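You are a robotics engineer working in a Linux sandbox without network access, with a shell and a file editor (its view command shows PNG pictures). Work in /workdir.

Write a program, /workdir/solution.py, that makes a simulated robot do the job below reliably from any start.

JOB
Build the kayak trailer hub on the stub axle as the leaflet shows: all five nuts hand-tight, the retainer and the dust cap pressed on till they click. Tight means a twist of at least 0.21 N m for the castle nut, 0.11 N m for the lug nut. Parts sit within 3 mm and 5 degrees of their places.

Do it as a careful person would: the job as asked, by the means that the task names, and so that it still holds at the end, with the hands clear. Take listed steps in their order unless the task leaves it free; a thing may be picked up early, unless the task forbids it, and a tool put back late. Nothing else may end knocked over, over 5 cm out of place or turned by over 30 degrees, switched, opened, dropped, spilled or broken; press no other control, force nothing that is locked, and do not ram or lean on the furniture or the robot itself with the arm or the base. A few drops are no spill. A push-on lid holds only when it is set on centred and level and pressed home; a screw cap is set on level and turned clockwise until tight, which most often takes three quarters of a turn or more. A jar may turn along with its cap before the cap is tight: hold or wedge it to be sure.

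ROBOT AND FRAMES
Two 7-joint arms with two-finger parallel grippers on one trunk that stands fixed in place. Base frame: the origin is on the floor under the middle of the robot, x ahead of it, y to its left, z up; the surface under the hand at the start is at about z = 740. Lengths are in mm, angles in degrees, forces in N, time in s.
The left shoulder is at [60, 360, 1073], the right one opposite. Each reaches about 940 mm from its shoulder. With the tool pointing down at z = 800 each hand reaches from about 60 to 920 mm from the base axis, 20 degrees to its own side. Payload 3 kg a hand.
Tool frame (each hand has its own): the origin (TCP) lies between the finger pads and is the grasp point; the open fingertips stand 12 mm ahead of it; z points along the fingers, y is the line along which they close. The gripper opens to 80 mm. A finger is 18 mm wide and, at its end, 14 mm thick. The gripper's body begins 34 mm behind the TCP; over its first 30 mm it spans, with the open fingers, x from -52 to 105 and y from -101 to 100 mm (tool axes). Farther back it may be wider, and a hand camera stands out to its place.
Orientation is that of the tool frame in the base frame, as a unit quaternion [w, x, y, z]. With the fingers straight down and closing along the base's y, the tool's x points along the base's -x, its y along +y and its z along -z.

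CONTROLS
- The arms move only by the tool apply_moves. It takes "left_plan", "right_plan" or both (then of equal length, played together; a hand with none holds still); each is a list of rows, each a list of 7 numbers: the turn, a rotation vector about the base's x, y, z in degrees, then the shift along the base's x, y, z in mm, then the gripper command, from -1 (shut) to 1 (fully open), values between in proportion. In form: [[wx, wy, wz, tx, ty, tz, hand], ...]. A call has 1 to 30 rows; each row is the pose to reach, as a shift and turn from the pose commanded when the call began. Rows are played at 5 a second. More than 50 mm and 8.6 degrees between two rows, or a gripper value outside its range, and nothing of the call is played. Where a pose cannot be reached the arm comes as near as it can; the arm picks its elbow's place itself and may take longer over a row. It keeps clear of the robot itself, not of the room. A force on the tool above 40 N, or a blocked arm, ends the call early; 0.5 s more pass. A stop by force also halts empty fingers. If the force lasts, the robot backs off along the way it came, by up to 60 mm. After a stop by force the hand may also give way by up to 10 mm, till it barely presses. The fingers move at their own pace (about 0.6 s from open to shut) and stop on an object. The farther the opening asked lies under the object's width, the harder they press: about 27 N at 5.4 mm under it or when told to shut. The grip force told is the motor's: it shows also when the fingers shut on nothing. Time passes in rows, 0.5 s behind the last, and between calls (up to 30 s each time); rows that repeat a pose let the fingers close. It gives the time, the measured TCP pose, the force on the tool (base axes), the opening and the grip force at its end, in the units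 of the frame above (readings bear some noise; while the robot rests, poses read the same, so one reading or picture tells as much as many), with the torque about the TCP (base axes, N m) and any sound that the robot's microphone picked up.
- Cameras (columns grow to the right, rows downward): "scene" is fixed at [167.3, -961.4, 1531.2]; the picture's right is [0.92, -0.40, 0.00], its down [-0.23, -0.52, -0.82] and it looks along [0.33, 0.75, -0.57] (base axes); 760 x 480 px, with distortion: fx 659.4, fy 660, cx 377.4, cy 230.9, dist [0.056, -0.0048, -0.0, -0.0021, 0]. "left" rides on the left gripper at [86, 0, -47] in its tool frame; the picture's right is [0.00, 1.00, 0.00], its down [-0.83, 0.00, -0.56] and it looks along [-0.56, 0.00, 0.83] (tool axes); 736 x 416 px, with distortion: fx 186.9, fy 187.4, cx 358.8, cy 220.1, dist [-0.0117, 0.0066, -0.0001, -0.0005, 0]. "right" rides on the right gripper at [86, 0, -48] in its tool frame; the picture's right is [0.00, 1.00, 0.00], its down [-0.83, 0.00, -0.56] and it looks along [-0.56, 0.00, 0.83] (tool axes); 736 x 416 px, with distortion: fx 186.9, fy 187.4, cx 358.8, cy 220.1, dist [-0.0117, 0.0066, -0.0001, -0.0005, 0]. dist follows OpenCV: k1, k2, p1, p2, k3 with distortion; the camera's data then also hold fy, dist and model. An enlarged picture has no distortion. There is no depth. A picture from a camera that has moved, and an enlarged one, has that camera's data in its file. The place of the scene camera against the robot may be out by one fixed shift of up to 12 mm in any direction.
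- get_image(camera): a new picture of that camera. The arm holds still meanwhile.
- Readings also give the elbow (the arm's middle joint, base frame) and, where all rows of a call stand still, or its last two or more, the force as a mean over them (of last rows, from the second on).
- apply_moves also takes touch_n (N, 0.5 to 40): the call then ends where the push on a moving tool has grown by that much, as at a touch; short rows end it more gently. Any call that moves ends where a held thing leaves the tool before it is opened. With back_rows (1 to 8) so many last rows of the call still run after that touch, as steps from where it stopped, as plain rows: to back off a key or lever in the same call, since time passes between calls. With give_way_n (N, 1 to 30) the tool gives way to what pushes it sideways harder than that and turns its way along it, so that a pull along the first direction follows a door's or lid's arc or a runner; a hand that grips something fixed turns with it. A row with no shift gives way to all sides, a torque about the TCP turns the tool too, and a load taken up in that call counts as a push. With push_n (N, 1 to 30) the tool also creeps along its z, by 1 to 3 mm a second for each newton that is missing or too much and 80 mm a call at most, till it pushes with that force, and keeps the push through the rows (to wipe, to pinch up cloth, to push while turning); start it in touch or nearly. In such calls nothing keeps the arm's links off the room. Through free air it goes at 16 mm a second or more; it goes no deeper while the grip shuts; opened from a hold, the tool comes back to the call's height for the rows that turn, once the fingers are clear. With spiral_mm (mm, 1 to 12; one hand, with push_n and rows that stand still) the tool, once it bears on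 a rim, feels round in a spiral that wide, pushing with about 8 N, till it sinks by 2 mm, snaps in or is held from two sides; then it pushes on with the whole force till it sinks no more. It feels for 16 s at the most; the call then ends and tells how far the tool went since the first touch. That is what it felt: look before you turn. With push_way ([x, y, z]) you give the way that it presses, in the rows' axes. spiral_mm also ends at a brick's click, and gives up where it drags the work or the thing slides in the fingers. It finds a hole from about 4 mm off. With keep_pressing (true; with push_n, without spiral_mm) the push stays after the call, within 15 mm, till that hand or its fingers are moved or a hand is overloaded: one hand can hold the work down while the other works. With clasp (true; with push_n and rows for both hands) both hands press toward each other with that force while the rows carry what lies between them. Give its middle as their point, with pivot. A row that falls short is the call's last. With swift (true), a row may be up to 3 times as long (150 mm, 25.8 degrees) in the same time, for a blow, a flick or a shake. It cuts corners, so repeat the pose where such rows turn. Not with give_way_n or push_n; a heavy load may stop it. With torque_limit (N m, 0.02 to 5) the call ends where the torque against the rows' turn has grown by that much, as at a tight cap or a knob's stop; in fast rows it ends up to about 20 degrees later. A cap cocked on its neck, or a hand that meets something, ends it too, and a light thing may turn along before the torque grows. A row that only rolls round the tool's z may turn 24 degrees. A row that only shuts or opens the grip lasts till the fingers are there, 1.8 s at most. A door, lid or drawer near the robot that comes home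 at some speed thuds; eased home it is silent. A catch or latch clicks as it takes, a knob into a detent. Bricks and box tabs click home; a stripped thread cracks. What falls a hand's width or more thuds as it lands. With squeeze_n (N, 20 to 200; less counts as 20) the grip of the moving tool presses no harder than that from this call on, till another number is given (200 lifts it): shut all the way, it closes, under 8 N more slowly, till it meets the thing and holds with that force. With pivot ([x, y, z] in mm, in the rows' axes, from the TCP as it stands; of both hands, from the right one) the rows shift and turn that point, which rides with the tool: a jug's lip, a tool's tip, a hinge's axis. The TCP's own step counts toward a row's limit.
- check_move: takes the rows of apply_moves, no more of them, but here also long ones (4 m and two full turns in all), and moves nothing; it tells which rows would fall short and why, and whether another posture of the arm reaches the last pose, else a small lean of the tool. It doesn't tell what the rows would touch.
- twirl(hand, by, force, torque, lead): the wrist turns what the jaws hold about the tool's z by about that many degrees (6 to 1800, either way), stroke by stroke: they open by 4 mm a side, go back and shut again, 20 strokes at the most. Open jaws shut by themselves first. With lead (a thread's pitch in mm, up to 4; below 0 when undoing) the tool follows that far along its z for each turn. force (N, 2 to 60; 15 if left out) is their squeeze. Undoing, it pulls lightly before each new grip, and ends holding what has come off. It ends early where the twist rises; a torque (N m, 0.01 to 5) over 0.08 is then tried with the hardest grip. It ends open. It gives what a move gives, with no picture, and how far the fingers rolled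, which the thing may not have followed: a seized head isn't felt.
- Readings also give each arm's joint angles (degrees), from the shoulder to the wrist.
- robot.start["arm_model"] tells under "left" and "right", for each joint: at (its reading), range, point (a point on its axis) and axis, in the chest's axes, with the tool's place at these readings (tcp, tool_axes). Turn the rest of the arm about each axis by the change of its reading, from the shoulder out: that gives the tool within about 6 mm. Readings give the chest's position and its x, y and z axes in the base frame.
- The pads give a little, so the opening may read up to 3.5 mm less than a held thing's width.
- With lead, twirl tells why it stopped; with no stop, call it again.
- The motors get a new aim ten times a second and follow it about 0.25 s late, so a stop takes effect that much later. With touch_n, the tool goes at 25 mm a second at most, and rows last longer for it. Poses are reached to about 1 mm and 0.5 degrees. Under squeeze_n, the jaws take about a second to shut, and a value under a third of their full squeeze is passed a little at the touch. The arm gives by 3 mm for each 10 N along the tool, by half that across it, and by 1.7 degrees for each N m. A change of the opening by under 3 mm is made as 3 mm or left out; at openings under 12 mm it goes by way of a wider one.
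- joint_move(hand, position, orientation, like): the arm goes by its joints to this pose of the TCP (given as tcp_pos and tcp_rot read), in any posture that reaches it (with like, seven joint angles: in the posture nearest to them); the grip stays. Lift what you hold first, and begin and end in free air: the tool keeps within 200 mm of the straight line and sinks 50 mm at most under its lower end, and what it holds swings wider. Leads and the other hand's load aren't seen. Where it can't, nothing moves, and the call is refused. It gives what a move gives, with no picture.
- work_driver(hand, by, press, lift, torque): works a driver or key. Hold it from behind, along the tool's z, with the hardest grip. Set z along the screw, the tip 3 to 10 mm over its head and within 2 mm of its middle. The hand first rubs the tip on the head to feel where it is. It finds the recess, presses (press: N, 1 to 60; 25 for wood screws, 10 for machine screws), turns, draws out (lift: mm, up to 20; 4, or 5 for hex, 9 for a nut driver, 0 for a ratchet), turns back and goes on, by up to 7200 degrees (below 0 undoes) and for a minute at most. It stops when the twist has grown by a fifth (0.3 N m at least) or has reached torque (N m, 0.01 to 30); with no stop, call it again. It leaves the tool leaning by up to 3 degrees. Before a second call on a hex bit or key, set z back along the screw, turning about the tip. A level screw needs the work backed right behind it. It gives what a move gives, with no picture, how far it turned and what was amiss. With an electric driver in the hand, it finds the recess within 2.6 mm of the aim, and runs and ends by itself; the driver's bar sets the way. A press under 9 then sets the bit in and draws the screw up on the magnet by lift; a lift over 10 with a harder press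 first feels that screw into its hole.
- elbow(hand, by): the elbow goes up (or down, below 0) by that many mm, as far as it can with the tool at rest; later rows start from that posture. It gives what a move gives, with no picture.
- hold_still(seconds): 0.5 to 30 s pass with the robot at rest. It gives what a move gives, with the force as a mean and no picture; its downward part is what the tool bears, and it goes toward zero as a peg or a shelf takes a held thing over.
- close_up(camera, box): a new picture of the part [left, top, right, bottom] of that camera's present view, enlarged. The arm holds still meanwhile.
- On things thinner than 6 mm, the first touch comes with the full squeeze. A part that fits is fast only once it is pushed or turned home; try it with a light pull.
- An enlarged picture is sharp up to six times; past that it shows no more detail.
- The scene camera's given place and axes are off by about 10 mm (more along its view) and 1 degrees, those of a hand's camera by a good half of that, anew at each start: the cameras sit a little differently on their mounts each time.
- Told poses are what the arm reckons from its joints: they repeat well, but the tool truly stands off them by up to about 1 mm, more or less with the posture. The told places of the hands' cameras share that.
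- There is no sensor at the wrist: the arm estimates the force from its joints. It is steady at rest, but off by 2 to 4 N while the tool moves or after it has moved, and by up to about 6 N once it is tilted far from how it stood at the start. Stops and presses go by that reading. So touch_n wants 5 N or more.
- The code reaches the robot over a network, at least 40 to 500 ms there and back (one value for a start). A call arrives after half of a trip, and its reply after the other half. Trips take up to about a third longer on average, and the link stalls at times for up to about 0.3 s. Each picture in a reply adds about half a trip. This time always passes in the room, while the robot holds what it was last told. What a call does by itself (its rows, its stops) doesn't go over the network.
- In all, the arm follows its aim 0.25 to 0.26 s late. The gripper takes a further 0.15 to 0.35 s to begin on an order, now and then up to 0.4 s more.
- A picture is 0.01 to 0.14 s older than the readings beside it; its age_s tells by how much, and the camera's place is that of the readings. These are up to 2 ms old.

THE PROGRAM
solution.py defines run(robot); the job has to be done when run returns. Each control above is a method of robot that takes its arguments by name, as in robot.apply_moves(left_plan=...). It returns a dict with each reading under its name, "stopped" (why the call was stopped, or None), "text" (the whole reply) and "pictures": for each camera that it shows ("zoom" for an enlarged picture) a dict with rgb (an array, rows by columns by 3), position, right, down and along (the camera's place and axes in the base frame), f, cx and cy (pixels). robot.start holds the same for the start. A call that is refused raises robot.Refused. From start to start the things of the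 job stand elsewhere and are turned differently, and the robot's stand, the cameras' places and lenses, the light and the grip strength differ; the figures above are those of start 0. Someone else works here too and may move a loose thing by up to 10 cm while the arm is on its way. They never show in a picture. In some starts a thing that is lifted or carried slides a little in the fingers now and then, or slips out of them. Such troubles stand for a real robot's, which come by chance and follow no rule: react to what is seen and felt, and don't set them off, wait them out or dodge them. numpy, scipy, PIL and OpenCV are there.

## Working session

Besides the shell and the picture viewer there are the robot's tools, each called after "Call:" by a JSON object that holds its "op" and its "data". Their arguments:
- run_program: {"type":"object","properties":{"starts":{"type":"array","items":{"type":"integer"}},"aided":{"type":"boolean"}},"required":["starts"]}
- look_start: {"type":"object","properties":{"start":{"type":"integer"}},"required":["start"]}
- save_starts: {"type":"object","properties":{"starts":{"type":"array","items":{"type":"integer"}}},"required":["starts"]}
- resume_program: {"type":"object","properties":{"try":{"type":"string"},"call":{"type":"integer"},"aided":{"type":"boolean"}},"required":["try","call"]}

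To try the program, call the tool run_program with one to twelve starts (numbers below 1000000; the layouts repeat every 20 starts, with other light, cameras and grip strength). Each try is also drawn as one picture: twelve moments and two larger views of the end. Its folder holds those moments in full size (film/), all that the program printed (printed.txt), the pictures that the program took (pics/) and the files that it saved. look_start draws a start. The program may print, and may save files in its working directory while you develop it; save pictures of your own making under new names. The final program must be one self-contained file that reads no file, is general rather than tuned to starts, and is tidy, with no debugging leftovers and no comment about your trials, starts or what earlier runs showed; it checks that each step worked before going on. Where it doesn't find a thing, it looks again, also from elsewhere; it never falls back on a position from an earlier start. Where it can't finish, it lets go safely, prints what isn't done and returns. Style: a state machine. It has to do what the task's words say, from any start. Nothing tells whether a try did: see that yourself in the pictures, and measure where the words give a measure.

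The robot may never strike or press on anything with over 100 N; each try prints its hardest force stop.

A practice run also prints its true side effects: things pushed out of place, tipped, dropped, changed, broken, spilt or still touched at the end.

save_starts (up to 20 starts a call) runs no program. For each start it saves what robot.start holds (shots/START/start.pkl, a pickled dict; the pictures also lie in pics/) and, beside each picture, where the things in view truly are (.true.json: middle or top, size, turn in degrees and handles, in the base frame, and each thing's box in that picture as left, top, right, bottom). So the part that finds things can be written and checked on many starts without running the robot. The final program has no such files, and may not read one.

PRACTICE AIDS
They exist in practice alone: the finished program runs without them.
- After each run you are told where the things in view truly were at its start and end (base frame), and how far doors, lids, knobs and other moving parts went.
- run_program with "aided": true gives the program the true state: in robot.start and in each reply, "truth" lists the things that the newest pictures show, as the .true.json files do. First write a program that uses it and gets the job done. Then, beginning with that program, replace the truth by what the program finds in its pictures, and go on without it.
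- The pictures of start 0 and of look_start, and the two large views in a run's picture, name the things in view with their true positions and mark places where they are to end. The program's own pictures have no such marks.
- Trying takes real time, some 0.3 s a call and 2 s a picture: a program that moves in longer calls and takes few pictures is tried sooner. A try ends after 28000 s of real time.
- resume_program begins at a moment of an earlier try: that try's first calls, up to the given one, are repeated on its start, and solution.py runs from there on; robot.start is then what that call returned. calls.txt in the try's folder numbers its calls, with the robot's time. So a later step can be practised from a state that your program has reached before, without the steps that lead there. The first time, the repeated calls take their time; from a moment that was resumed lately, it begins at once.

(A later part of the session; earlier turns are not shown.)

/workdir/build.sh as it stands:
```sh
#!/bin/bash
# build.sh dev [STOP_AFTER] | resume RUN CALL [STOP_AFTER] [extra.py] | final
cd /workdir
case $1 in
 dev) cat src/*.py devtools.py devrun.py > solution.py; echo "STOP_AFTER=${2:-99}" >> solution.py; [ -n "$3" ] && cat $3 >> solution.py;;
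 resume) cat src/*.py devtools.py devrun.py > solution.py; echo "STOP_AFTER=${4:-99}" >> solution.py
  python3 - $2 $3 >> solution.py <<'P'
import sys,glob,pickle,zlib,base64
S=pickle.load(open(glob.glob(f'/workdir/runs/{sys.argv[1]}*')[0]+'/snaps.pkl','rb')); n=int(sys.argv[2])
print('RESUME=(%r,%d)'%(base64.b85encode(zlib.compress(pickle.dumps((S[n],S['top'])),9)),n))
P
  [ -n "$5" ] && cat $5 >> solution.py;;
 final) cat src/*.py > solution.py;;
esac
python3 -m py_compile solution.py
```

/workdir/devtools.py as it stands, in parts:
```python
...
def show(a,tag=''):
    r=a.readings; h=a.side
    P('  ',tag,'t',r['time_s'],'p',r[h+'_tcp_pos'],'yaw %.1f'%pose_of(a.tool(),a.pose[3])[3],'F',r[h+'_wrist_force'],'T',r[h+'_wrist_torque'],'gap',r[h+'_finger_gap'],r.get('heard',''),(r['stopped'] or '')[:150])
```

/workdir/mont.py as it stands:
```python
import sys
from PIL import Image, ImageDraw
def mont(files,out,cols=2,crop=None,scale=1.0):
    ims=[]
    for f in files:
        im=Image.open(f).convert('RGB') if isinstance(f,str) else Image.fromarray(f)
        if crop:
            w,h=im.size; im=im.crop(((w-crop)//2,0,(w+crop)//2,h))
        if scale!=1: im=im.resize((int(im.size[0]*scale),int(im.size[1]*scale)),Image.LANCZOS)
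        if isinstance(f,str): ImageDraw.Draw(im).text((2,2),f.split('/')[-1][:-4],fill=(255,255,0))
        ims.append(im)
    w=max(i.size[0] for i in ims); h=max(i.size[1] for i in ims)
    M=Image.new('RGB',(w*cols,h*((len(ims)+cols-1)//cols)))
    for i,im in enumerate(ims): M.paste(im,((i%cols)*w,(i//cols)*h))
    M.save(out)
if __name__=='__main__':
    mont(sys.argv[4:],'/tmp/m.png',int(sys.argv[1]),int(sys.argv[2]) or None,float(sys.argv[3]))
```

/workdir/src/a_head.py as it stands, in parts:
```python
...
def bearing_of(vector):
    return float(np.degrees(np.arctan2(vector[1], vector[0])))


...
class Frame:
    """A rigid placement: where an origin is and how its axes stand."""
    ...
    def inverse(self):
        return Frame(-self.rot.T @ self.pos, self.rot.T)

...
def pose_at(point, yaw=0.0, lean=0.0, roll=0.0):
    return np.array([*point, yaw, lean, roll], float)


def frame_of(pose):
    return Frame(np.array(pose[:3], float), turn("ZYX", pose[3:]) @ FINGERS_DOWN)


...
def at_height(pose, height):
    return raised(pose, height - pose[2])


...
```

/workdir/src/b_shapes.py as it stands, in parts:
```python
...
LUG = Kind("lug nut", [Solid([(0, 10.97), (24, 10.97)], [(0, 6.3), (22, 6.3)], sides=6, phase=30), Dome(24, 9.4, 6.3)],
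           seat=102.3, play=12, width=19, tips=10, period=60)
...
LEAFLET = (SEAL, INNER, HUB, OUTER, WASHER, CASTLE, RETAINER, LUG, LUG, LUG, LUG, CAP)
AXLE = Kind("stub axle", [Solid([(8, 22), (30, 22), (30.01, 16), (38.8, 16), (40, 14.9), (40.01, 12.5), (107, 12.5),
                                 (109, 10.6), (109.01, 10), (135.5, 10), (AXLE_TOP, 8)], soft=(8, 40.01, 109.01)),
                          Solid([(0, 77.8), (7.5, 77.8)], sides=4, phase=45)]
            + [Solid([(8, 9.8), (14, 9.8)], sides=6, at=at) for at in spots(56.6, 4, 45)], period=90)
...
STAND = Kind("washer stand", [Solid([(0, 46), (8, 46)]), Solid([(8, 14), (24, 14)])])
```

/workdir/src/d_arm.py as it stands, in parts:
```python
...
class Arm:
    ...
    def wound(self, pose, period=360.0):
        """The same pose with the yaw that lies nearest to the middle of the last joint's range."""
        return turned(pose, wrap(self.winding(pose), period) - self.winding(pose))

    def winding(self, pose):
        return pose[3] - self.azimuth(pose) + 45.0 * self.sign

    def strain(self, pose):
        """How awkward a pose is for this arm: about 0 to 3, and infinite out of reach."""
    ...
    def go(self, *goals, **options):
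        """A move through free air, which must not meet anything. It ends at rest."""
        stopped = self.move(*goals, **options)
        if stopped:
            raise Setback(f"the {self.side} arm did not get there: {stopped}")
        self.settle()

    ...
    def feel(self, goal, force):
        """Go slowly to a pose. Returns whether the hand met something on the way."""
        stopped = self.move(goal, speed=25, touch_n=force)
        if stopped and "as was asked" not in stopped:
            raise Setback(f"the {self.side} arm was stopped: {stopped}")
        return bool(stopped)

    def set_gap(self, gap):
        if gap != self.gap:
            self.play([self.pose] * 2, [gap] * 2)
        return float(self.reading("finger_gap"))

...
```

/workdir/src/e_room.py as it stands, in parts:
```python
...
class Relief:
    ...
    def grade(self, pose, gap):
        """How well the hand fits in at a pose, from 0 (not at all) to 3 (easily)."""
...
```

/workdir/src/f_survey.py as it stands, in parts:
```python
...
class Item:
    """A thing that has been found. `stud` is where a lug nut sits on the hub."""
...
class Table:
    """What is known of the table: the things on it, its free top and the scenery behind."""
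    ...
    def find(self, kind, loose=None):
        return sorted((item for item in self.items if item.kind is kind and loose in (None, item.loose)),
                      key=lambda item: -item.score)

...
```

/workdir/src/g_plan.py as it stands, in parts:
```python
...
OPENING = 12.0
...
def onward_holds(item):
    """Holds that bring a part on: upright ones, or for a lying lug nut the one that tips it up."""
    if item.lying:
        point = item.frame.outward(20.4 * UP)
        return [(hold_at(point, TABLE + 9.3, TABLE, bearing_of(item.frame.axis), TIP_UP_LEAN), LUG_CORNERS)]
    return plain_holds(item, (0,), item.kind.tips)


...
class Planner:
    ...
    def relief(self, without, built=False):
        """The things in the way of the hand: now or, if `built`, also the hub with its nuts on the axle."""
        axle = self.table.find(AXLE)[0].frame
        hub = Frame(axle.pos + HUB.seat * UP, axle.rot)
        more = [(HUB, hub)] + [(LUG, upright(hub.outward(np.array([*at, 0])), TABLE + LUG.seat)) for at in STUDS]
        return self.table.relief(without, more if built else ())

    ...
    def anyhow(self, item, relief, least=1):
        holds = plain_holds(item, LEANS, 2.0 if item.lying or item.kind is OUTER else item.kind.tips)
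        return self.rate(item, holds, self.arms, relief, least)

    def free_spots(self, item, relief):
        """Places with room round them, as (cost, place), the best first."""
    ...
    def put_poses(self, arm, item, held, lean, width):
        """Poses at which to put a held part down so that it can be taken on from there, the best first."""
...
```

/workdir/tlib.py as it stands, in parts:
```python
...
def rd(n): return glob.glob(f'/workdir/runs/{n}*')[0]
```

```bash
cd /workdir && cat src/h_skills.py
```

```text
# ---------------------------------------------------------------- what the arms do

VIEW_HEIGHT = 1080.0
OVER_AXLE = TABLE + 190.0
PITCH = 1.5
TIGHT = 0.3
NUDGES = [np.zeros(3)] + [1.2 * heading(angle) for angle in range(0, 360, 60)]


@dataclass
class Load:
    """A part in the fingers; `held` is its frame in the tool's axes."""
    item: Item
    held: Frame
    width: float


class Bench:
    """The two arms at the table."""

    def __init__(self, robot):
        readings = {}
        self.arms = [Arm(robot, side, readings) for side in ("left", "right")]
        self.table = Table()

    # ---- getting about

    def sideways(self, y):
        """Keep a place for the hand off the wall beside the table."""
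        axles = self.table.find(AXLE)
        return float(np.clip(y, axles[0].frame.pos[1] - 480, axles[0].frame.pos[1] + 480) if axles else min(y, 280))

    def travel(self, arm, goal):
        """Go to a pose, high enough over all that is on the way."""
        load = arm.load
        relief = self.table.relief([load.item] if load else [])
        body = [HAND, finger_skin(load.width if load else arm.gap)]
        body = np.concatenate(body + [load.held.outward(load.item.kind.skin)] if load else body)
        height = TABLE
        for pose in np.linspace(arm.pose, goal, 24):
            points = frame_of(pose).outward(body)
            free = min(relief.headroom(points, 20) - 22, points[:, 2].min() - TABLE - (45 if load else 110))
            height = max(height, pose[2] - free)
        arm.go(*(at_height(pose, max(pose[2], height)) for pose in (arm.pose, goal)), goal)
        arm.sync()

    def park(self, arm):
        place = pose_at([570, self.sideways(arm.sign * 520), VIEW_HEIGHT])
        if np.abs(arm.pose - place).max() > 30:
            arm.go(at_height(arm.pose, max(arm.pose[2], OVER_AXLE + 30)))
            self.travel(arm, place)
        if arm.is_contorted() and not arm.load:
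            arm.untwist()

    def use(self, arm):
        """Give one arm the table."""
        for each in self.arms:
            if each is not arm or arm.is_contorted():
                self.park(each)
        return arm

    # ---- looking

    def viewpoints(self, again=False):
        """Places for the hand cameras, as (x, y, lean); `again` gives ones in between."""
        rows = ((475, 18), (595, 12), (670, 5)) if again else ((420, 20), (535, 15), (650, 10))
        axles = self.table.find(AXLE)
        middle = axles[0].frame.pos[1] if axles else 0.0
        columns = ((1, 245, -245, middle + 430, middle - 430) if again else
                   (110, -110, max(380, middle + 290), min(-380, middle - 290)))
        return [(x, self.sideways(y), lean) for y in columns for x, lean in rows]

    def view_from(self, x, y, lean):
        arm = self.use(self.arms[int(y < 0)])
        arm.set_gap(FULL_GAP)
        camera = frame_of(pose_at([0, 0, 0], 0, lean)) @ arm.mount
        self.travel(arm, pose_at(np.array([x, y, VIEW_HEIGHT]) - camera.pos, 0, lean))
        return arm

    def calibrate(self, arm):
        for x, y, lean in ((535, 240, 15), (600, 130, 10), (480, 280, 20)):
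            self.view_from(x, arm.sign * y, lean)
            if arm.calibrate() > 0.2:
                return
        raise Setback(f"the {arm.side} camera does not show the fingers clearly")

    def gauge(self, arm):
        """Find the axle in an arm's own reckoning, from two sides."""
        axle = self.table.find(AXLE)[0].frame
        over = at_height(pose_at(axle.pos, arm.azimuth(axle.pos)), OVER_AXLE)
        if arm.strain(shifted(over, 30 * heading(over[3]))) > 1.8:
            return
        self.use(arm)
        eyes, tips = [], []
        for side in (-1, 1):
            self.travel(arm, turned(over, 55 * side))
            view = arm.look(axle.outward(131 * UP), 22)
            match = fit(view, AXLE_TIP, [axle], (7, 7, 0), [3, 3, 0.05, 0.01, 0.01, 0.01])
            if match.score < 0.3:
                return
            eyes.append(view.camera.pos)
            tips.append(match.frame.outward(AXLE_TOP * UP))
        arm.axle = Frame(crossing(eyes, tips) - AXLE_TOP * UP, axle.rot)

    def in_hand(self, arm):
        """See how the part lies in the fingers now."""
        load, kind = arm.load, arm.load.item.kind
        gap = float(arm.reading("finger_gap"))
        if abs(gap + 1 - load.width) > 3:
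            raise Setback(f"the {kind.name} is not in the fingers as it should be")
        view = arm.look((arm.tool() @ load.held).outward(kind.height * (0.85 if kind is HUB else 0.5) * UP),
                        1.2 * max(kind.radius, kind.height / 2) + 6)
        guesses = [view.tool @ Frame(np.zeros(3), turn("y", swing)) @ load.held for swing in (0, -10, 10)]
        match = fit(view, kind, guesses, (3, 3, 4), [2, 2, 2, 3, 3, 3 if kind.period else 0.3], [(Fingers(gap), view.tool)])
        if match.score < 0.3:
            raise Setback(f"the {kind.name} is not seen in the fingers")
        load.held = view.tool.inverse() @ match.frame

    def seat_of(self, arm, item):
        """Where a part belongs, in an arm's own reckoning."""
        hubs = self.table.find(HUB, loose=False)
        seat = Frame(arm.axle.pos + item.kind.seat * UP, turn("z", (hubs[0].frame if hubs else arm.axle).yaw))
        return seat if item.stud is None else seat @ Frame(np.array([*STUDS[item.stud], 0.0]))

    def over_seat(self, arm, item):
        """The pose over a seat with the fingers between the studs or, at a stud, beside the hub's boss."""
        seat = self.seat_of(arm, item)
        pose = pose_at([*seat.pos[:2], OVER_AXLE], seat.yaw)
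        if item.stud is None:
            return turned(pose, wrap(seat.yaw - arm.azimuth(pose), 90) - seat.yaw + arm.azimuth(pose))
        return arm.wound(turned(pose, bearing_of(STUDS[item.stud])), 180)

    def sight_hub(self, arm):
        """Follow the hub, which spins freely on the axle."""
        hub = self.table.find(HUB, loose=False)[0]
        seat = self.seat_of(arm, hub)
        view = arm.look(seat.outward(FLANGE * UP), 62)
        guesses = [Frame(seat.pos, turn("z", seat.yaw + spin)) for spin in range(-40, 41, 5)]
        screens = [(item.kind, item.frame) for item in self.table.items if not item.loose and item is not hub]
        match = fit(view, HUB, guesses, (1.5, 1.5, 0), [1, 1, 0.5, 0.1, 0.1, 5], screens)
        if match.score < 0.3:
            raise Setback("the hub is not seen on the axle")
        hub.frame = match.frame

    def inspect(self, arm, item):
        """Look at a part on its seat. Returns how far it stands above it, or None if it is not there."""
        kind = item.kind
        self.travel(arm, self.over_seat(arm, item))
        if self.table.find(HUB, loose=False) and kind is not HUB:
            self.sight_hub(arm)
        seat = self.seat_of(arm, item)
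        middle = Frame(seat.pos + kind.play / 2 * UP, seat.rot)
        view = arm.look(middle.outward(kind.height * (0.8 if kind is HUB else 0.5) * UP),
                        1.1 * max(kind.radius, kind.height / 2) + 8)
        turns = ([turn("z", yaw) for yaw in np.arange(-kind.period / 2, kind.period / 2, 7.5)] if kind.period else
                 [np.eye(3)] + [turn("zyz", [-way, 8, way]) for way in range(0, 360, 60)])
        screens = [(other.kind, other.frame) for other in self.table.items if not other.loose and other is not item]
        match = fit(view, kind, [middle @ Frame(np.zeros(3), rot) for rot in turns], (1.5, 1.5, kind.play / 2 + 2),
                    [1.5, 1.5, 3, 4, 4, 8], screens, tries=5)
        if match.score < 0.35:
            return None
        item.frame = match.frame
        return match.frame.pos[2] - seat.pos[2]

    # ---- handling

    def pick(self, errand):
        """Take hold of a part and lift it. Returns False if it lies otherwise than was planned for."""
        arm, item, kind = self.use(errand.arm), errand.item, errand.item.kind
        grip = item.frame.inverse() @ frame_of(errand.grasp)
        arm.set_gap(errand.width + OPENING)
        self.travel(arm, raised(errand.grasp, HOVER))
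        planned = item.frame
        spins = (0, -12, 12, 180) if item.lying else (0, -15, 15, 30) if kind.period else (0,)
        guesses = [Frame(item.middle, turn("z", spin)) @ Frame(planned.pos - item.middle, planned.rot) for spin in spins]
        view = arm.look(item.middle + (30 if kind is HUB else 0) * UP, 1.2 * max(kind.radius, kind.height / 2) + 14)
        match = fit(view, kind, guesses, (9, 9, 0), [5, 5, 0.1, 0.1, 0.1, 10 if kind.period else 0.01])
        if match.score < 0.45:
            self.table.forget(item)
            raise Setback(f"the {kind.name} is no longer where it was")
        item.frame = match.frame
        grasp = pose_of(item.frame @ grip, errand.grasp[3])
        if abs(grasp[3] - errand.grasp[3]) > 20 or not self.table.relief([item]).grade(grasp, arm.gap):
            return False
        top = item.frame.outward(kind.skin)[:, 2].max()
        arm.go(at_height(grasp, top + tip_drop(grasp[4]) + 4), speed=120)
        if arm.feel(grasp, 8):
            if arm.pose[2] > grasp[2] + 2.5:
                raise Setback(f"the fingers met something beside the {kind.name}")
            arm.go(raised(arm.pose, 0.6))
        arm.settle()
        held = arm.tool().inverse() @ item.frame
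        held.pos[1] -= kind.middle(held)[1]
        arm.load = Load(item, held, errand.width)
        if abs(arm.set_gap(0.0) + 1 - errand.width) > 3:
            raise Setback(f"the fingers did not close on the {kind.name}")
        arm.go(raised(arm.pose, 22), speed=80)
        self.in_hand(arm)
        return True

    def let_go(self, arm):
        arm.set_gap(arm.load.width + OPENING - 2)
        arm.load = None

    def put_down(self, arm, put):
        item = arm.load.item
        spot = item.kind.middle(frame_of(put) @ arm.load.held)
        self.travel(arm, raised(put, 25))
        self.in_hand(arm)
        put = put_pose(item.kind, arm.load.held, spot, *put[3:5])
        arm.go(raised(put, 8), speed=100)
        arm.feel(put, 6)
        item.frame = laid_down(item, arm.load.held, arm.pose).frame
        self.let_go(arm)
        arm.go(shifted(arm.pose, -25 * frame_of(arm.pose).axis + 15 * UP), speed=100)

    def carrying(self, arm, point, yaw):
        """The pose that has the held part upright with its underside at a point."""
        held = arm.load.held
        lean = float(np.degrees(np.arctan2(held.axis[0], -held.axis[2])))
        pose = pose_at(point, yaw, lean if abs(lean) > 2.5 else 0.0)
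        return shifted(pose, -frame_of(pose).rot @ held.pos)

    def set_on(self, arm):
        """Set the held part on its seat, or as near to it as the fingers get, and let go."""
        item, kind = arm.load.item, arm.load.item.kind
        yaw = self.over_seat(arm, item)[3]
        if kind is HUB:
            yaw += wrap(arm.axle.yaw - (frame_of(pose_at([0, 0, 0], yaw)) @ arm.load.held).yaw, 90)
        entry = arm.axle.pos[2] + (AXLE_TOP if item.stud is None else HUB.seat + STUD_TOP)
        self.travel(arm, self.carrying(arm, [*self.seat_of(arm, item).pos[:2], entry + 35], yaw))
        if item.stud is not None:
            self.sight_hub(arm)
        self.in_hand(arm)
        seat = self.seat_of(arm, item)
        above = self.carrying(arm, [*seat.pos[:2], entry + 3], yaw)
        arm.go(above, speed=100)
        arm.trim(above)
        if kind in (SEAL, INNER, OUTER, WASHER):
            self.lower_ring(arm, above)
        else:
            self.lower_to_touch(arm, above, entry + 3 - seat.pos[2])
        item.loose, item.frame = False, seat
        self.let_go(arm)
        arm.go(at_height(arm.pose, OVER_AXLE), speed=100)

    def lower_ring(self, arm, above):
        """Take a ring down the axle till the palm is near its tip, or the fingertips near the hub."""
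        lowest = HUB.seat + BOSS_TOP + 0.8 + tip_drop(above[4]) if self.table.find(HUB, loose=False) else AXLE_TOP - 29.5
        goal = at_height(above, arm.axle.pos[2] + lowest)
        for nudge in NUDGES:
            if not arm.feel(shifted(goal, nudge), 6):
                arm.settle()
                return arm.trim(shifted(goal, nudge))
            if arm.pose[2] < goal[2] + 3:
                return None
            arm.go(raised(arm.pose, 5), speed=60)
        raise Setback(f"the {arm.load.item.kind.name} does not go onto the axle")

    def lower_to_touch(self, arm, above, depth):
        kind = arm.load.item.kind
        for nudge in NUDGES:
            arm.feel(shifted(raised(above, -depth - 4), nudge), 12 if kind is HUB else 6)
            if arm.pose[2] < above[2] - depth + kind.play:
                return
            arm.go(raised(arm.pose, 6), speed=60)
        raise Setback(f"the {kind.name} does not go onto its seat")

    # ---- fastening

    def press(self, arm, item, top, gap, force):
        """Press on a part with the fingertips, till it clicks or the force is reached."""
        over = self.over_seat(arm, item)
        arm.set_gap(gap)
        start = at_height(over, item.frame.pos[2] + top + FINGERTIP + 7)
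        arm.go(over, start, speed=100)
        idle = arm.reading("wrist_force")[2]
        arm.feel(raised(start, -item.kind.play - 10), 6)
        touch, heard = arm.pose, len(arm.sounds)
        way = -UP - 0.2 * heading(arm.azimuth(start))
        for _ in range(20):
            missing = force - (arm.reading("wrist_force")[2] - idle)
            if missing < 1.5 or len(arm.sounds) > heard or arm.play([shifted(arm.pose, min(3, missing / 3) * way)] * 3):
                break
        arm.move(touch, speed=60)
        arm.go(over, speed=100)

    def screw(self, arm, item):
        """Run a nut down stroke by stroke till it is tight."""
        kind, seat = item.kind, self.seat_of(arm, item)
        sweep, open_gap = (60, 28.0) if kind is LUG else (120, 42.0)
        centre = self.over_seat(arm, item)
        lowest = seat.pos[2] + kind.tips + FINGERTIP
        height = max(lowest, item.frame.pos[2] + kind.tips + FINGERTIP)
        start = turned(at_height(centre, height), sweep / 2 - (centre[3] + sweep / 2 - item.frame.yaw - 90) % 60)
        arm.set_gap(open_gap + 4)
        arm.go(at_height(start, OVER_AXLE), raised(start, kind.height + 4), speed=120)
        if arm.feel(start, 8):
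            raise Setback(f"the fingers met something beside the {kind.name}")
        arm.settle()
        arm.trim(start)
        arm.set_gap(0.0)
        for _ in range(int(((height - lowest) / PITCH + 2.5) * 360 / sweep)):
            if abs(arm.reading("finger_gap") + 0.5 - kind.width) > 3.2:
                raise Setback(f"the fingers did not close on the {kind.name}")
            height = max(lowest, height - PITCH * (arm.pose[3] - centre[3] + sweep / 2) / 360)
            end = turned(at_height(centre, height - 1.0), -sweep / 2)
            if self.stroke(arm, end) and self.stroke(arm, turned(at_height(centre, height), arm.pose[3] - centre[3] - 25)):
                arm.set_gap(open_gap + 4)
                arm.go(at_height(arm.pose, OVER_AXLE), speed=100)
                return
            start = turned(at_height(centre, height), sweep / 2 - (centre[3] + sweep / 2 - arm.pose[3] + 5) % 60 + 5)
            back = list(np.linspace(arm.pose, start, 2 + int(abs(start[3] - arm.pose[3]) / 21)))
            if arm.play(back + [start] * 3, [open_gap] * (len(back) + 1) + [0.0] * 2):
                raise Setback(f"the hand was stopped at the {kind.name}")
        raise Setback(f"the {kind.name} does not get tight")

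    def stroke(self, arm, end):
        """Turn the held nut on. Returns whether it resisted like a tight one."""
        rows = np.linspace(arm.pose, end, 1 + int(np.ceil(abs(end[3] - arm.pose[3]) / 10.1)))[1:]
        stopped = arm.play([*rows, end], torque_limit=TIGHT)
        if stopped and "torque" not in stopped:
            raise Setback(f"the hand was stopped at the nut: {stopped}")
        return bool(stopped)
```

```bash
cd /workdir && cat src/z_main.py devtools.py devrun.py; cat shw.py tlib.py
```

```text
# ---------------------------------------------------------------- the state machine

class State(Enum):
    SURVEY = auto()
    CHOOSE = auto()
    SEARCH = auto()
    FETCH = auto()
    SET_DOWN = auto()
    MOUNT = auto()
    SECURE = auto()
    RECOVER = auto()
    FINISH = auto()
    END = auto()


class HubBuilder:
    """Each state is a method that does its work and names the next state."""
    MOST_SETBACKS = 8
    MOST_ERRANDS = 24

    def __init__(self, robot):
        self.robot = robot
        self.bench = Bench(robot)
        self.table = self.bench.table
        self.planner = Planner(self.bench)
        self.step = 0
        self.errand = None
        self.mounted = None
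        self.setbacks = self.errands = 0

    def run(self):
        state = State.SURVEY
        while state is not State.END:
            try:
                state = getattr(self, state.name.lower())()
            except (Setback, self.robot.Refused) as setback:
                print(f"Setback: {setback}")
                self.setbacks += 1
                state = State.END if state is State.FINISH else State.RECOVER

    def missing(self):
        """The kinds of parts that are still needed and have not been found."""
        needed = LEAFLET[self.step:]
        return [kind for kind in needed if len(self.table.find(kind, loose=True)) < needed.count(kind)]

    def survey(self):
        for arm in self.bench.arms:
            self.bench.calibrate(arm)
        for again in (False, True):
            if not again or self.missing() or not self.table.find(AXLE):
                for index in range(len(self.bench.viewpoints(again))):
                    self.table.study(self.bench.view_from(*self.bench.viewpoints(again)[index]))
        if not self.table.find(AXLE):
            raise Setback("the stub axle is not found")
        self.table.chart()
        for arm in self.bench.arms:
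            self.bench.gauge(arm)
        if not any(arm.axle for arm in self.bench.arms):
            raise Setback("the tip of the axle is not found")
        return State.CHOOSE

    def choose(self):
        if self.step == len(LEAFLET) or self.errands > self.MOST_ERRANDS:
            return State.FINISH
        if self.mounted:
            return State.SECURE
        kind = LEAFLET[self.step]
        items = self.table.find(kind, loose=True)
        if not items:
            return State.SEARCH
        items = sorted(items[:LEAFLET[self.step:].count(kind)], key=lambda item: item.lying)
        self.errand = self.planner.clear_round_axle() if kind is HUB else None
        for plan in (self.planner.advance, self.planner.make_way):
            for item in items:
                self.errand = self.errand or plan(item)
        if not self.errand:
            self.table.forget(items[0])
            raise Setback(f"the hand cannot get at the {kind.name}")
        self.errands += 1
        return State.FETCH

    def search(self):
        kind = LEAFLET[self.step]
        near = self.errand.item.middle if self.errand else self.table.find(AXLE)[0].middle
        for again in (False, True):
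            for viewpoint in sorted(self.bench.viewpoints(again), key=lambda place: apart(place, near - [60, 0, 0])):
                self.table.study(self.bench.view_from(*viewpoint))
                if self.table.find(kind, loose=True):
                    return State.CHOOSE
        print(f"The {kind.name} is not found.")
        return State.FINISH

    def fetch(self):
        if not self.bench.pick(self.errand):
            return State.CHOOSE
        return State.MOUNT if self.errand.put is None else State.SET_DOWN

    def set_down(self):
        self.bench.put_down(self.errand.arm, self.errand.put)
        return State.CHOOSE

    def mount(self):
        arm, item = self.errand.arm, self.errand.item
        if item.kind is LUG:
            taken = [other.stud for other in self.table.find(LUG, loose=False)]
            choices = [Item(LUG, item.frame, stud=stud) for stud in range(len(STUDS)) if stud not in taken]
            item.stud = min(choices, key=lambda choice: arm.strain(self.bench.over_seat(arm, choice))).stud
        arm.sounds.clear()
        self.bench.set_on(arm)
        self.mounted = item
        return State.SECURE

    def secure(self):
        arm, item, kind = self.bench.use(self.errand.arm), self.mounted, self.mounted.kind
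        high = self.bench.inspect(arm, item)
        if high is None:
            self.table.forget(item)
            self.mounted = None
            raise Setback(f"the {kind.name} is not seen on its seat")
        if kind in (CASTLE, LUG):
            self.bench.screw(arm, item)
        elif kind in (RETAINER, CAP) and not arm.sounds:
            self.bench.press(arm, item, kind.height, 23.0 if kind is RETAINER else 0.0, 35)
        elif kind is HUB and high > 2:
            self.bench.press(arm, item, BOSS_TOP, 44.0, 25)
        elif kind is OUTER and high > 4:
            self.bench.press(arm, item, kind.height, 23.0, 12)
        if kind in (CASTLE, LUG, RETAINER, CAP):
            high = self.bench.inspect(arm, item)
            if high is None or high > 2 or (kind in (RETAINER, CAP) and not arm.sounds):
                raise Setback(f"the {kind.name} is not home")
        self.step, self.mounted, self.setbacks, self.errands = self.step + 1, None, 0, 0
        return State.CHOOSE

    def recover(self):
        if self.setbacks > self.MOST_SETBACKS:
            return State.FINISH
        for arm in self.bench.arms:
            arm.settle()
            arm.sync()
            if arm.load and abs(arm.reading("finger_gap") + 1 - arm.load.width) > 3:
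                self.table.forget(arm.load.item)
                arm.load = None
            if not arm.load and arm.gap == 0:
                arm.set_gap(min(FULL_GAP, float(arm.reading("finger_gap")) + OPENING))
            if arm.pose[2] < OVER_AXLE:
                arm.go(at_height(arm.pose, OVER_AXLE + (60 if arm.load else 0)), speed=100)
            if arm.load:
                load = arm.load
                load.item.stud = None
                for put in self.planner.put_poses(arm, load.item, load.held, self.errand.grasp[4], load.width)[:1]:
                    self.bench.put_down(arm, put)
        return State.CHOOSE if any(arm.axle for arm in self.bench.arms) else State.SURVEY

    def finish(self):
        undone = [kind.name for kind in LEAFLET[self.step:]]
        print(f"Not done: {', '.join(undone)}." if undone else "The hub is built.")
        for arm in self.bench.arms:
            self.bench.park(arm)
        return State.END


def run(robot):
    HubBuilder(robot).run()


import pickle, time, sys, traceback, os
LOG=[]; OUT=[]
def P(*a):
    s=' '.join(str(x) for x in a); OUT.append(s); open('trace.txt','a').write(s+'\n')
def caller(n=2): return sys._getframe(n).f_code.co_name
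_look=Arm.look
def look(self,point,half,tag=''):
    v=_look(self,point,half)
    ok,buf=cv2.imencode('.png',v.rgb)
    v.entry=dict(tag=tag or caller(),side=self.side,png=buf,f=v.f,cx=v.centre[0],cy=v.centre[1],campos=v.camera.pos,camrot=v.camera.rot,toolpos=v.tool.pos,toolrot=v.tool.rot,gap=float(self.reading('finger_gap')),t=self.readings['time_s'],fits=[],n=len(LOG))
    LOG.append(v.entry); return v
Arm.look=look
def save(): pickle.dump(LOG,open('log.pkl','wb'))
def fmt(m): return f"{m.frame.pos.round(2)} tilt {m.frame.tilt:.1f} yaw {m.frame.yaw:.1f} score {m.score:.2f}"
_fit=fit
def fit(view,shape,*a,**k):
    m=_fit(view,shape,*a,**k); name=getattr(shape,'name',type(shape).__name__)
    view.entry['fits'].append((name,m.frame.pos,m.frame.rot,m.score))
    if caller() not in ('identify','calibrate'): P('   fit',view.entry['n'],caller(),name,fmt(m))
    return m
def show(a,tag=''):
    r=a.readings; h=a.side
    P('  ',tag,'t',r['time_s'],'p',r[h+'_tcp_pos'],'yaw %.1f'%pose_of(a.tool(),a.pose[3])[3],'F',r[h+'_wrist_force'],'T',r[h+'_wrist_torque'],'gap',r[h+'_finger_gap'],r.get('heard',''),(r['stopped'] or '')[:150])


class Counted:
    def __init__(s,r): s._r=r; s.n=0; s.truth=None; s.start=r.start; s.Refused=r.Refused
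    def __getattr__(s,k):
        f=getattr(s._r,k)
        def g(*a,**kw):
            s.n+=1; r=f(*a,**kw)
            if r.get('truth'): s.truth=r['truth']
            return r
        return g
def true_near(robot,place,r=80):
    for t in robot.truth or []:
        if apart(t['centre'],place)<r: P('      TRUE',t['name'],t['centre'],'yaw',t['yaw'],'tilt',t['tilt'],t['foot_top_z'])
def spy(cls,name,after):
    f=getattr(cls,name)
    def g(self,*a,**k):
        r=f(self,*a,**k); after(self,r,*a); return r
    setattr(cls,name,g)
spy(Arm,'calibrate',lambda a,r:P('   calib',a.side,(a.mount.pos-a.told_mount.pos).round(2),'%.2f'%r))
spy(Arm,'play',lambda a,r,*_:(r or 'heard' in a.readings) and show(a,'play'))
spy(Arm,'untwist',lambda a,r:P('   untwist',a.side,a.reading('joint angles')))
spy(Arm,'can_follow',lambda a,r,*g:r or P('   cannot follow',a.side,[x.round() for x in g[1::2]]))
spy(Bench,'gauge',lambda b,r,a:P('   gauge',a.side,a.axle and a.axle.pos.round(2)))
spy(Bench,'in_hand',lambda b,r,a:P('   held',a.load.held.pos.round(2),np.degrees(a.load.held.axis[:2]).round(1),'gap',a.reading('finger_gap')))
def _ins(b,r,a,i):
    P('   inspect',i.kind.name,'high',r if r is None else round(r,2),'off',(i.frame.pos-b.seat_of(a,i).pos)[:2].round(2)); true_near(a.robot,i.middle,12)
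spy(Bench,'inspect',_ins)
spy(Arm,'trim',lambda a,r,g:P('   trim',(pose_of(a.tool(),g[3])-g).round(2),a.reading('joint angles').round()))
spy(Bench,'let_go',lambda b,r,a:show(a,'let go'))
def _state(name):
    f=getattr(HubBuilder,name)
    def g(self):
        t0=time.process_time()
        if name!='choose': P(name.upper(),'call',self.robot.n,'t',max(a.readings['time_s'] for a in self.bench.arms),LEAFLET[min(self.step,11)].name)
        snap(self,name)
        try: r=f(self)
        except (Setback,self.robot.Refused) as e:
            P('   SETBACK',e); raise
        if name=='choose' and r is State.FETCH:
            e=self.errand; P('CHOOSE',e.item.kind.name,e.arm.side,e.grasp.round(),'cost %.1f'%e.cost,'put',None if e.put is None else e.put.round(),'cpu %.1f'%(time.process_time()-t0),e.arm.reading('joint angles').round())
        if name in('survey','search'):
            for i in self.table.items: P('   item',i.kind.name,i.middle.round(1),'tilt %.0f yaw %.0f score %.2f'%(i.frame.tilt,i.frame.yaw,i.score))
        if name=='secure' and self.step==STOP_AFTER: return State.END
        return r
    setattr(HubBuilder,name,g)
for _n in 'survey choose search fetch set_down mount secure recover finish'.split(): _state(_n)
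KINDS={k.name:k for k in (*LEAFLET,AXLE,STAND)}
def _fr(f): return f and (f.pos,f.rot)
def snap(b,name):
    if name=='survey': return
    T=b.table; ix=lambda i: T.items.index(i) if i in T.items else None; e=b.errand
    st=dict(state=name,step=b.step,items=[(i.kind.name,_fr(i.frame),i.score,i.loose,i.stud) for i in T.items],mounted=ix(b.mounted),
        arms=[(_fr(a.mount),_fr(a.axle),a.gap,a.sounds[:],a.load and (ix(a.load.item),_fr(a.load.held),a.load.width)) for a in b.bench.arms],
        errand=e and (b.bench.arms.index(e.arm),ix(e.item),e.grasp,e.width,e.cost,e.put))
    SNAPS[b.robot.n]=st
    if 'top' not in SNAPS: SNAPS['top']=(np.packbits(T.top),T.scenery.astype(np.uint16))
SNAPS={}
def restore(b,blob,n):
    import zlib,base64
    st,(top,scen)=pickle.loads(zlib.decompress(base64.b85decode(blob))); T=b.table; F=lambda f:f and Frame(*f)
    T.top=np.unpackbits(top)[:T.top.size].reshape(T.top.shape)>0; T.scenery=scen.astype(np.float32)
    T.items=[Item(KINDS[k],F(f),s,l,d) for k,f,s,l,d in st['items']]; it=lambda i:None if i is None else T.items[i]
    b.step=st['step']; b.mounted=it(st['mounted'])
    for a,(m,x,g,s,l) in zip(b.bench.arms,st['arms']): a.mount,a.axle,a.gap,a.sounds,a.load=F(m),F(x),g,s,l and Load(it(l[0]),F(l[1]),l[2])
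    e=st['errand']
    if e and e[1] is not None: b.errand=Errand(b.bench.arms[e[0]],it(e[1]),*e[2:])
    b.robot.n+=n; first=State[st['state'].upper()]; sv=b.survey
    def once(): b.survey=sv; return first
    b.survey=once
STOP_AFTER=99; RESUME=None; EXPERIMENT=None
def run(robot):
    np.set_printoptions(suppress=True,linewidth=200)
    b=HubBuilder(Counted(robot)); t0=time.time()
    if RESUME: restore(b,*RESUME)
    try: EXPERIMENT(b) if EXPERIMENT else b.run()
    except Exception: P(traceback.format_exc()); print(traceback.format_exc()[-600:])
    finally:
        save(); pickle.dump(SNAPS,open('snaps.pkl','wb')); print('step',b.step,'calls',b.robot.n,'real %.0f'%(time.time()-t0),'cpu %.0f'%time.process_time())
import sys,glob,pickle,cv2,numpy as np
from tlib import *
d=sorted(glob.glob('/workdir/runs/*'))[-1] if sys.argv[1]=='last' else glob.glob(f'/workdir/runs/{sys.argv[1]}*')[0]
sel=sys.argv[2].split(','); ims=[]
K={k.name:k for k in (*LEAFLET,AXLE)}; K['Shape']=AXLE_TIP
for v in views(d,None):
    e=v.entry
    if e['tag'] in sel or str(e['n']) in sel:
        im=(255*(v.rgb/255.)**.7).astype(np.uint8).copy(); txt=''
        if e['fits'] and len(sys.argv)<=5:
            n,p,r,s=max(e['fits'],key=lambda f:f[3]); txt='%s %.2f'%(n,s)
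            if n in K: overlay(v,K[n],Frame(p,r),im=im)
        c=0 if e['tag']=='study' and v.f<400 else 130
        im=np.ascontiguousarray(im[::-1,::-1][:,c:im.shape[1]-c]); cv2.putText(im,'%d %s %s'%(e['n'],e['tag'],txt),(3,16),0,.55,(255,255,0),1); ims.append(im)
print(len(ims)); mont(ims,'/tmp/m.png',int(sys.argv[3]) if len(sys.argv)>3 else 3,None,float(sys.argv[4]) if len(sys.argv)>4 else 1)
import pickle, numpy as np, cv2, glob, json
src=''.join(open(f).read() for f in sorted(glob.glob('/workdir/src/[a-y]_*.py')))
exec(compile(src,'core','exec'))
from mont import mont
def overlay(v,shape,frame,screens=(),im=None,text=''):
    im=(255*(v.rgb/255.)**.7).astype(np.uint8).copy() if im is None else im
    P,D=shape.edges(frame,v.camera.pos,1.5,screens)
    for u in v.project(frame.outward(P)): cv2.circle(im,(int(round(u[0])),int(round(u[1]))),1,(0,255,0),-1) if v.pixel_size(frame.pos)<.4 else cv2.circle(im,(int(round(u[0])),int(round(u[1]))),0,(0,255,0),-1)
    if text: cv2.putText(im,text,(150,14),0,.5,(255,255,0))
    return im
def views(d,tag):
    out=[]
    for e in pickle.load(open(d+'/log.pkl','rb')):
        if tag is None or e['tag'] in tag.split(','):
            if 'png' in e: e['rgb']=cv2.imdecode(e['png'],1)
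            v=View(e,Frame(e['campos'],e['camrot'])); v.tool=Frame(e['toolpos'],e['toolrot']); v.entry=e; out.append(v)
    return out
def rd(n): return glob.glob(f'/workdir/runs/{n}*')[0]
```

```bash
cd /workdir && tail -70 runs/025_start0/trace.txt; python3 -c "
import pickle
S=pickle.load(open('runs/025_start0/snaps.pkl','rb'))
print([(k,S[k]['state'],S[k]['step']) for k in S if k!='top'])"
```

```text
      TRUE alloy wheel hub [650.0, 0.0, 817.0] yaw -178.0 tilt 0 [771.0, 864.0]
      TRUE spindle washer [649.0, 0.0, 852.0] yaw -55.0 tilt 0 [850.0, 854.0]
      TRUE castle nut [650.0, 0.0, 863.0] yaw -24.0 tilt 0 [854.0, 872.0]
      TRUE blue nut retainer [650.0, 0.0, 868.0] yaw -52.0 tilt 0 [862.0, 874.0]
   cannot follow left [array([ 545.,  161.,  754., -208.,    0.,    0.])]
   cannot follow left [array([ 544.,  162.,  754., -208.,   10.,    0.])]
   SETBACK the hand cannot get at the lug nut
RECOVER call 653 t 747.8 lug nut
   cannot follow left [array([ 545.,  161.,  754., -208.,    0.,    0.])]
   cannot follow left [array([ 544.,  162.,  754., -208.,   10.,    0.])]
   SETBACK the hand cannot get at the lug nut
RECOVER call 685 t 769.4 lug nut
   cannot follow left [array([ 545.,  161.,  754., -208.,    0.,    0.])]
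   cannot follow left [array([ 544.,  162.,  754., -208.,   10.,    0.])]
   SETBACK the hand cannot get at the lug nut
RECOVER call 707 t 785.2 lug nut
   cannot follow left [array([ 545.,  161.,  754., -208.,    0.,    0.])]
   cannot follow left [array([ 544.,  162.,  754., -208.,   10.,    0.])]
   SETBACK the hand cannot get at the lug nut
RECOVER call 719 t 795.9 lug nut
SEARCH call 721 t 801.7 lug nut
   item dust cap [460.5  12.8 756.1] tilt 0 yaw -1 score 0.99
   item grease seal [649.7  -0.5 778.1] tilt 2 yaw 1 score 0.95
   item stub axle [650.3  -1.6 808. ] tilt 0 yaw -0 score 0.59
   item inner bearing [649.8  -0.1 789.2] tilt 2 yaw 0 score 0.88
   item castle nut [649.9  -0.6 861.6] tilt 1 yaw -24 score 0.84
   item hub [650.5  -0.7 816.8] tilt 0 yaw 2 score 0.70
   item washer [649.6  -0.2 860.2] tilt 2 yaw 3 score 0.88
   item washer stand [787.8 -15.5 752. ] tilt 0 yaw 0 score 1.00
   item retainer [649.8  -0.4 868. ] tilt 0 yaw 2 score 0.89
   item outer bearing [649.5  -0.7 852.7] tilt 0 yaw 2 score 0.81
   item lug nut [ 644.9 -244.6  750.3] tilt 90 yaw -73 score 0.77
   item lug nut [ 565.8 -249.9  750. ] tilt 90 yaw 8 score 0.78
   SETBACK the hand cannot get at the lug nut
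RECOVER call 767 t 807.9 lug nut
   SETBACK the hand cannot get at the lug nut
RECOVER call 779 t 830.0 lug nut
SEARCH call 781 t 837.8 lug nut
   item dust cap [460.5  12.8 756.1] tilt 0 yaw -1 score 0.99
   item grease seal [649.7  -0.5 778.1] tilt 2 yaw 1 score 0.95
   item stub axle [650.3  -1.6 808. ] tilt 0 yaw -0 score 0.59
   item inner bearing [649.8  -0.1 789.2] tilt 2 yaw 0 score 0.88
   item castle nut [649.9  -0.6 861.6] tilt 1 yaw -24 score 0.84
   item hub [650.5  -0.7 816.8] tilt 0 yaw 2 score 0.70
   item washer [649.6  -0.2 860.2] tilt 2 yaw 3 score 0.88
   item washer stand [787.8 -15.5 752. ] tilt 0 yaw 0 score 1.00
   item retainer [649.8  -0.4 868. ] tilt 0 yaw 2 score 0.89
   item outer bearing [649.5  -0.7 852.7] tilt 0 yaw 2 score 0.81
   item lug nut [ 644.9 -244.5  750.3] tilt 90 yaw -78 score 0.77
   item lug nut [ 565.7 -249.9  750. ] tilt 90 yaw 3 score 0.76
   SETBACK the hand cannot get at the lug nut
RECOVER call 826 t 840.0 lug nut
   SETBACK the hand cannot get at the lug nut
RECOVER call 838 t 863.2 lug nut
SEARCH call 840 t 870.3 lug nut
   item dust cap [460.5  12.8 756.1] tilt 0 yaw -1 score 0.99
   item grease seal [649.7  -0.5 778.1] tilt 2 yaw 1 score 0.95
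   item stub axle [650.3  -1.6 808. ] tilt 0 yaw -0 score 0.59
   item inner bearing [649.8  -0.1 789.2] tilt 2 yaw 0 score 0.88
   item castle nut [649.9  -0.6 861.6] tilt 1 yaw -24 score 0.84
   item hub [650.5  -0.7 816.8] tilt 0 yaw 2 score 0.70
   item washer [649.6  -0.2 860.2] tilt 2 yaw 3 score 0.88
   item washer stand [787.8 -15.5 752. ] tilt 0 yaw 0 score 1.00
   item retainer [649.8  -0.4 868. ] tilt 0 yaw 2 score 0.89
   item outer bearing [649.5  -0.7 852.7] tilt 0 yaw 2 score 0.81
   item lug nut [ 644.7 -244.6  750.3] tilt 90 yaw -75 score 0.77
   item lug nut [ 565.6 -250.   749.9] tilt 90 yaw 15 score 0.78
   SETBACK the hand cannot get at the lug nut
RECOVER call 885 t 872.6 lug nut
FINISH call 885 t 872.6 lug nut
[(318, 'secure', 2), (325, 'choose', 3), (332, 'fetch', 3), (336, 'recover', 3), (340, 'search', 3), (346, 'choose', 3), (347, 'fetch', 3), (359, 'mount', 3), (381, 'secure', 3), (395, 'choose', 4), (400, 'fetch', 4), (412, 'mount', 4), (434, 'secure', 4), (438, 'choose', 5), (444, 'fetch', 5), (456, 'set_down', 5), (465, 'choose', 5), (466, 'fetch', 5), (478, 'mount', 5), (493, 'secure', 5), (542, 'choose', 6), (543, 'fetch', 6), (555, 'mount', 6), (570, 'secure', 6), (589, 'choose', 7), (653, 'recover', 7), (655, 'choose', 7), (685, 'recover', 7), (687, 'choose', 7), (707, 'recover', 7), (709, 'choose', 7), (719, 'recover', 7), (721, 'search', 7), (727, 'choose', 7), (767, 'recover', 7), (769, 'choose', 7), (779, 'recover', 7), (781, 'search', 7), (786, 'choose', 7), (826, 'recover', 7), (828, 'choose', 7), (838, 'recover', 7), (840, 'search', 7), (845, 'choose', 7), (885, 'finish', 7)]
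```

View /workdir/start0/pics/000_scene.png

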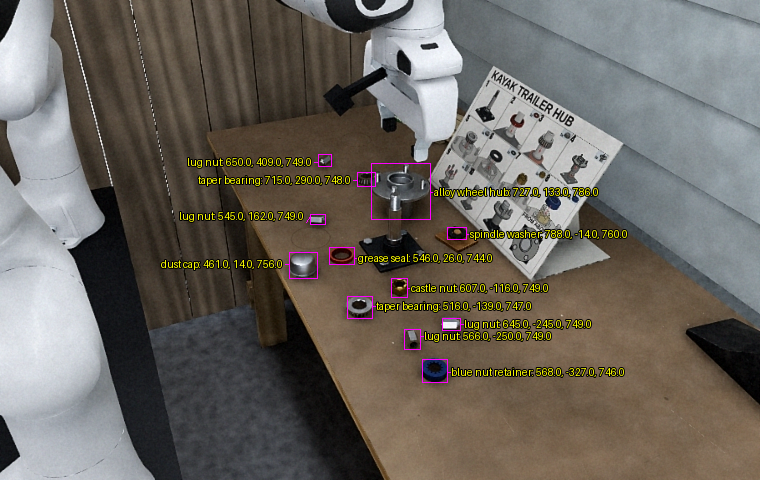

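```bash
cd /workdir && cat > offl.py <<'E'
from tlib import *
KINDS={k.name:k for k in (*LEAFLET,AXLE,STAND)}
class FakeArm(Arm):
    def __init__(s,side):
        s.side=side; s.sign=1 if side=='left' else -1; s.shoulder=np.array([60.,s.sign*360.,1073.]); s.load=None; s.axle=None; s.gap=80
    def can_follow(s,*g): return True
class FakeBench:
    def __init__(s): s.arms=[FakeArm('left'),FakeArm('right')]; s.table=Table()
    def use(s,a): return a
def load(run,n):
    S=pickle.load(open(rd(run)+'/snaps.pkl','rb')); st=S[n]; top,scen=S['top']; b=FakeBench(); T=b.table; F=lambda f:f and Frame(*f)
    T.top=np.unpackbits(top)[:T.top.size].reshape(T.top.shape)>0; T.scenery=scen.astype(np.float32)
    T.items=[Item(KINDS[k],F(f),s,l,d) for k,f,s,l,d in st['items']]
    for a,(m,x,g,s,l) in zip(b.arms,st['arms']): a.mount,a.axle=F(m),F(x)
    return b,Planner(b)
np.set_printoptions(suppress=True,linewidth=200,precision=1)
E
cat > /tmp/t.py <<'E'
from offl import *
b,p=load('025',589); T=b.table
for it in T.find(LUG):
    print(it.middle,bearing_of(it.frame.axis))
    rel=p.relief([it])
    for pose,w in onward_holds(it):
        print('  tip',pose,rel.grade(pose,w+OPENING),[a.strain(a.wound(pose)) for a in b.arms],[a.winding(a.wound(pose)) for a in b.arms])
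    es=p.anyhow(it,rel)
    e=es[0]; print('  any',len(es),e.arm.side,e.grasp,e.cost)
    held=frame_of(e.grasp).inverse()@it.frame
    print('  puts',len(p.put_poses(e.arm,it,held,e.grasp[4],e.width)))
    sp=p.free_spots(it,p.relief([it],True)); print('  spots',len(sp),sp[:3])
E
PYTHONPATH=. python3 /tmp/t.py
```

```text
Traceback (most recent call last):
  File "/tmp/t.py", line 1, in <module>
    from offl import *
  File "/workdir/offl.py", line 1, in <module>
    from tlib import *
  File "/workdir/tlib.py", line 1, in <module>
    import pickle, numpy as np, cv2, glob, json
ModuleNotFoundError: No module named 'cv2'
```

```bash
cd /workdir && echo $PYTHONPATH; which python3; cp /tmp/t.py t_.py; python3 t_.py
```

```text
/bin/python3
[ 565.3 -249.5  750.1] 75.55586164884085
  tip [ 567.7 -239.9  757.    75.6   50.     0. ] 0 [inf, np.float64(1.9719460721014164)] [np.float64(170.31483844334082), np.float64(17.25207599961913)]
  any 27 right [ 565.3 -249.5  754.6   75.6    0.     0. ] 0.2634092084138949
  puts 0
  spots 120 [(np.float64(0.031071743805431176), array([ 560., -240.,  744.])), (np.float64(0.0550762137349063), array([ 560., -270.,  744.])), (np.float64(0.09255602237817459), array([ 530., -240.,  744.]))]
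[ 644.7 -244.5  750.3] -25.275924686966086
  tip [ 653.6 -248.7  757.   -25.3   50.     0. ] 0 [inf, np.float64(2.4306714258901967)] [np.float64(65.440338058408), np.float64(-80.89653634747962)]
  any 19 right [ 644.7 -244.5  754.8  -25.3    0.     0. ] 0.15188308782231133
  puts 0
  spots 120 [(np.float64(0.023293825904594265), array([ 650., -240.,  744.])), (np.float64(0.06700914851446235), array([ 650., -270.,  744.])), (np.float64(0.0885718841727657), array([ 650., -210.,  744.]))]
[649.5 407.7 749.9] -143.85537498680145
  tip [ 641.6  401.9  757.  -143.9   50.     0. ] 0 [np.float64(1.4289747540720756), inf] [np.float64(-102.97705380435508), np.float64(118.49870454246212)]
  any 21 left [649.5 407.7 754.4  36.1   0.    0. ] 0.1313197658684814
  puts 0
  spots 120 [(np.float64(0.12021454377545548), array([650., 360., 744.])), (np.float64(0.1410456047205011), array([620., 360., 744.])), (np.float64(0.14233485328376172), array([680., 360., 744.]))]
[545.  161.1 749.9] -27.558604573120324
  tip [553.7 156.5 757.  -27.6  50.    0. ] 0 [np.float64(1.0195152193689725), inf] [np.float64(39.84158915534118), np.float64(-118.84861373392114)]
  any 42 left [545.  161.1 754.4 -27.6   0.    0. ] 0.021896856224070997
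  puts 0
  spots 120 [(np.float64(0.062195064265631664), array([560., 180., 744.])), (np.float64(0.06221522701104666), array([530., 180., 744.])), (np.float64(0.10325239855525796), array([530., 150., 744.]))]
```

```bash
cd /workdir && cat > x1.py <<'E'
def EXPERIMENT(b):
    B=b.bench; a=B.use(B.arms[0]); a.set_gap(30.)
    for lean in (55,62,70):
        p=pose_at([640,290,800],-150,lean)
        a.go(at_height(a.pose,900),at_height(p,900),p); show(a,'over')
        a.feel(at_height(p,745),6); show(a,'touch %d'%lean)
        a.go(p)
E
./build.sh resume 025 589 99 x1.py
```

```text
(no output)
```

Call:
{"op": "resume_program", "data": {"try": "025_start0", "call": 589, "aided": true}}

```text
start 0: the program ran to its end; ended at 773 s after 25 calls; force stops 0; side effects: none; picture: runs/029_start0/film.png
truly, at the start (base frame, mm): grease seal middle [546.0, 26.0, 744.0], turned 7.0 degrees; taper bearing middle [715.0, 290.0, 748.0], turned 172.0 degrees; taper bearing middle [516.0, -139.0, 747.0], turned -81.0 degrees; alloy wheel hub middle [727.0, 133.0, 786.0], turned -176.0 degrees; spindle washer middle [788.0, -14.0, 760.0], turned -75.0 degrees; castle nut middle [607.0, -116.0, 749.0], turned 156.0 degrees; blue nut retainer middle [568.0, -327.0, 746.0], turned -53.0 degrees; lug nut middle [545.0, 162.0, 749.0], turned -27.0 degrees; lug nut middle [650.0, 409.0, 749.0], turned -144.0 degrees; lug nut middle [566.0, -250.0, 749.0], turned 76.0 degrees; lug nut middle [645.0, -245.0, 749.0], turned -25.0 degrees; dust cap middle [461.0, 14.0, 756.0], turned 127.0 degrees
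truly, at the end (base frame, mm): taper bearing middle [650.0, 0.0, 843.0], turned -118.0 degrees; alloy wheel hub middle [650.0, 0.0, 817.0], turned -178.0 degrees; spindle washer middle [649.0, 0.0, 852.0], turned -55.0 degrees; castle nut middle [650.0, 0.0, 863.0], turned -24.0 degrees; blue nut retainer middle [650.0, 0.0, 868.0], turned -52.0 degrees; lug nut middle [545.0, 162.0, 749.0], turned -27.0 degrees; lug nut middle [650.0, 409.0, 749.0], turned -144.0 degrees; lug nut middle [566.0, -250.0, 749.0], turned 76.0 degrees; lug nut middle [645.0, -245.0, 749.0], turned -25.0 degrees; dust cap middle [461.0, 14.0, 756.0], turned 127.0 degrees; washer stand middle [788.0, -14.0, 752.0], turned -75.0 degrees; leaflet middle [946.0, 18.0, 873.0], turned -90.0 degrees; work gloves middle [1016.0, 498.0, 753.0], turned -82.0 degrees
step 7 calls 614 real 15 cpu 1
```

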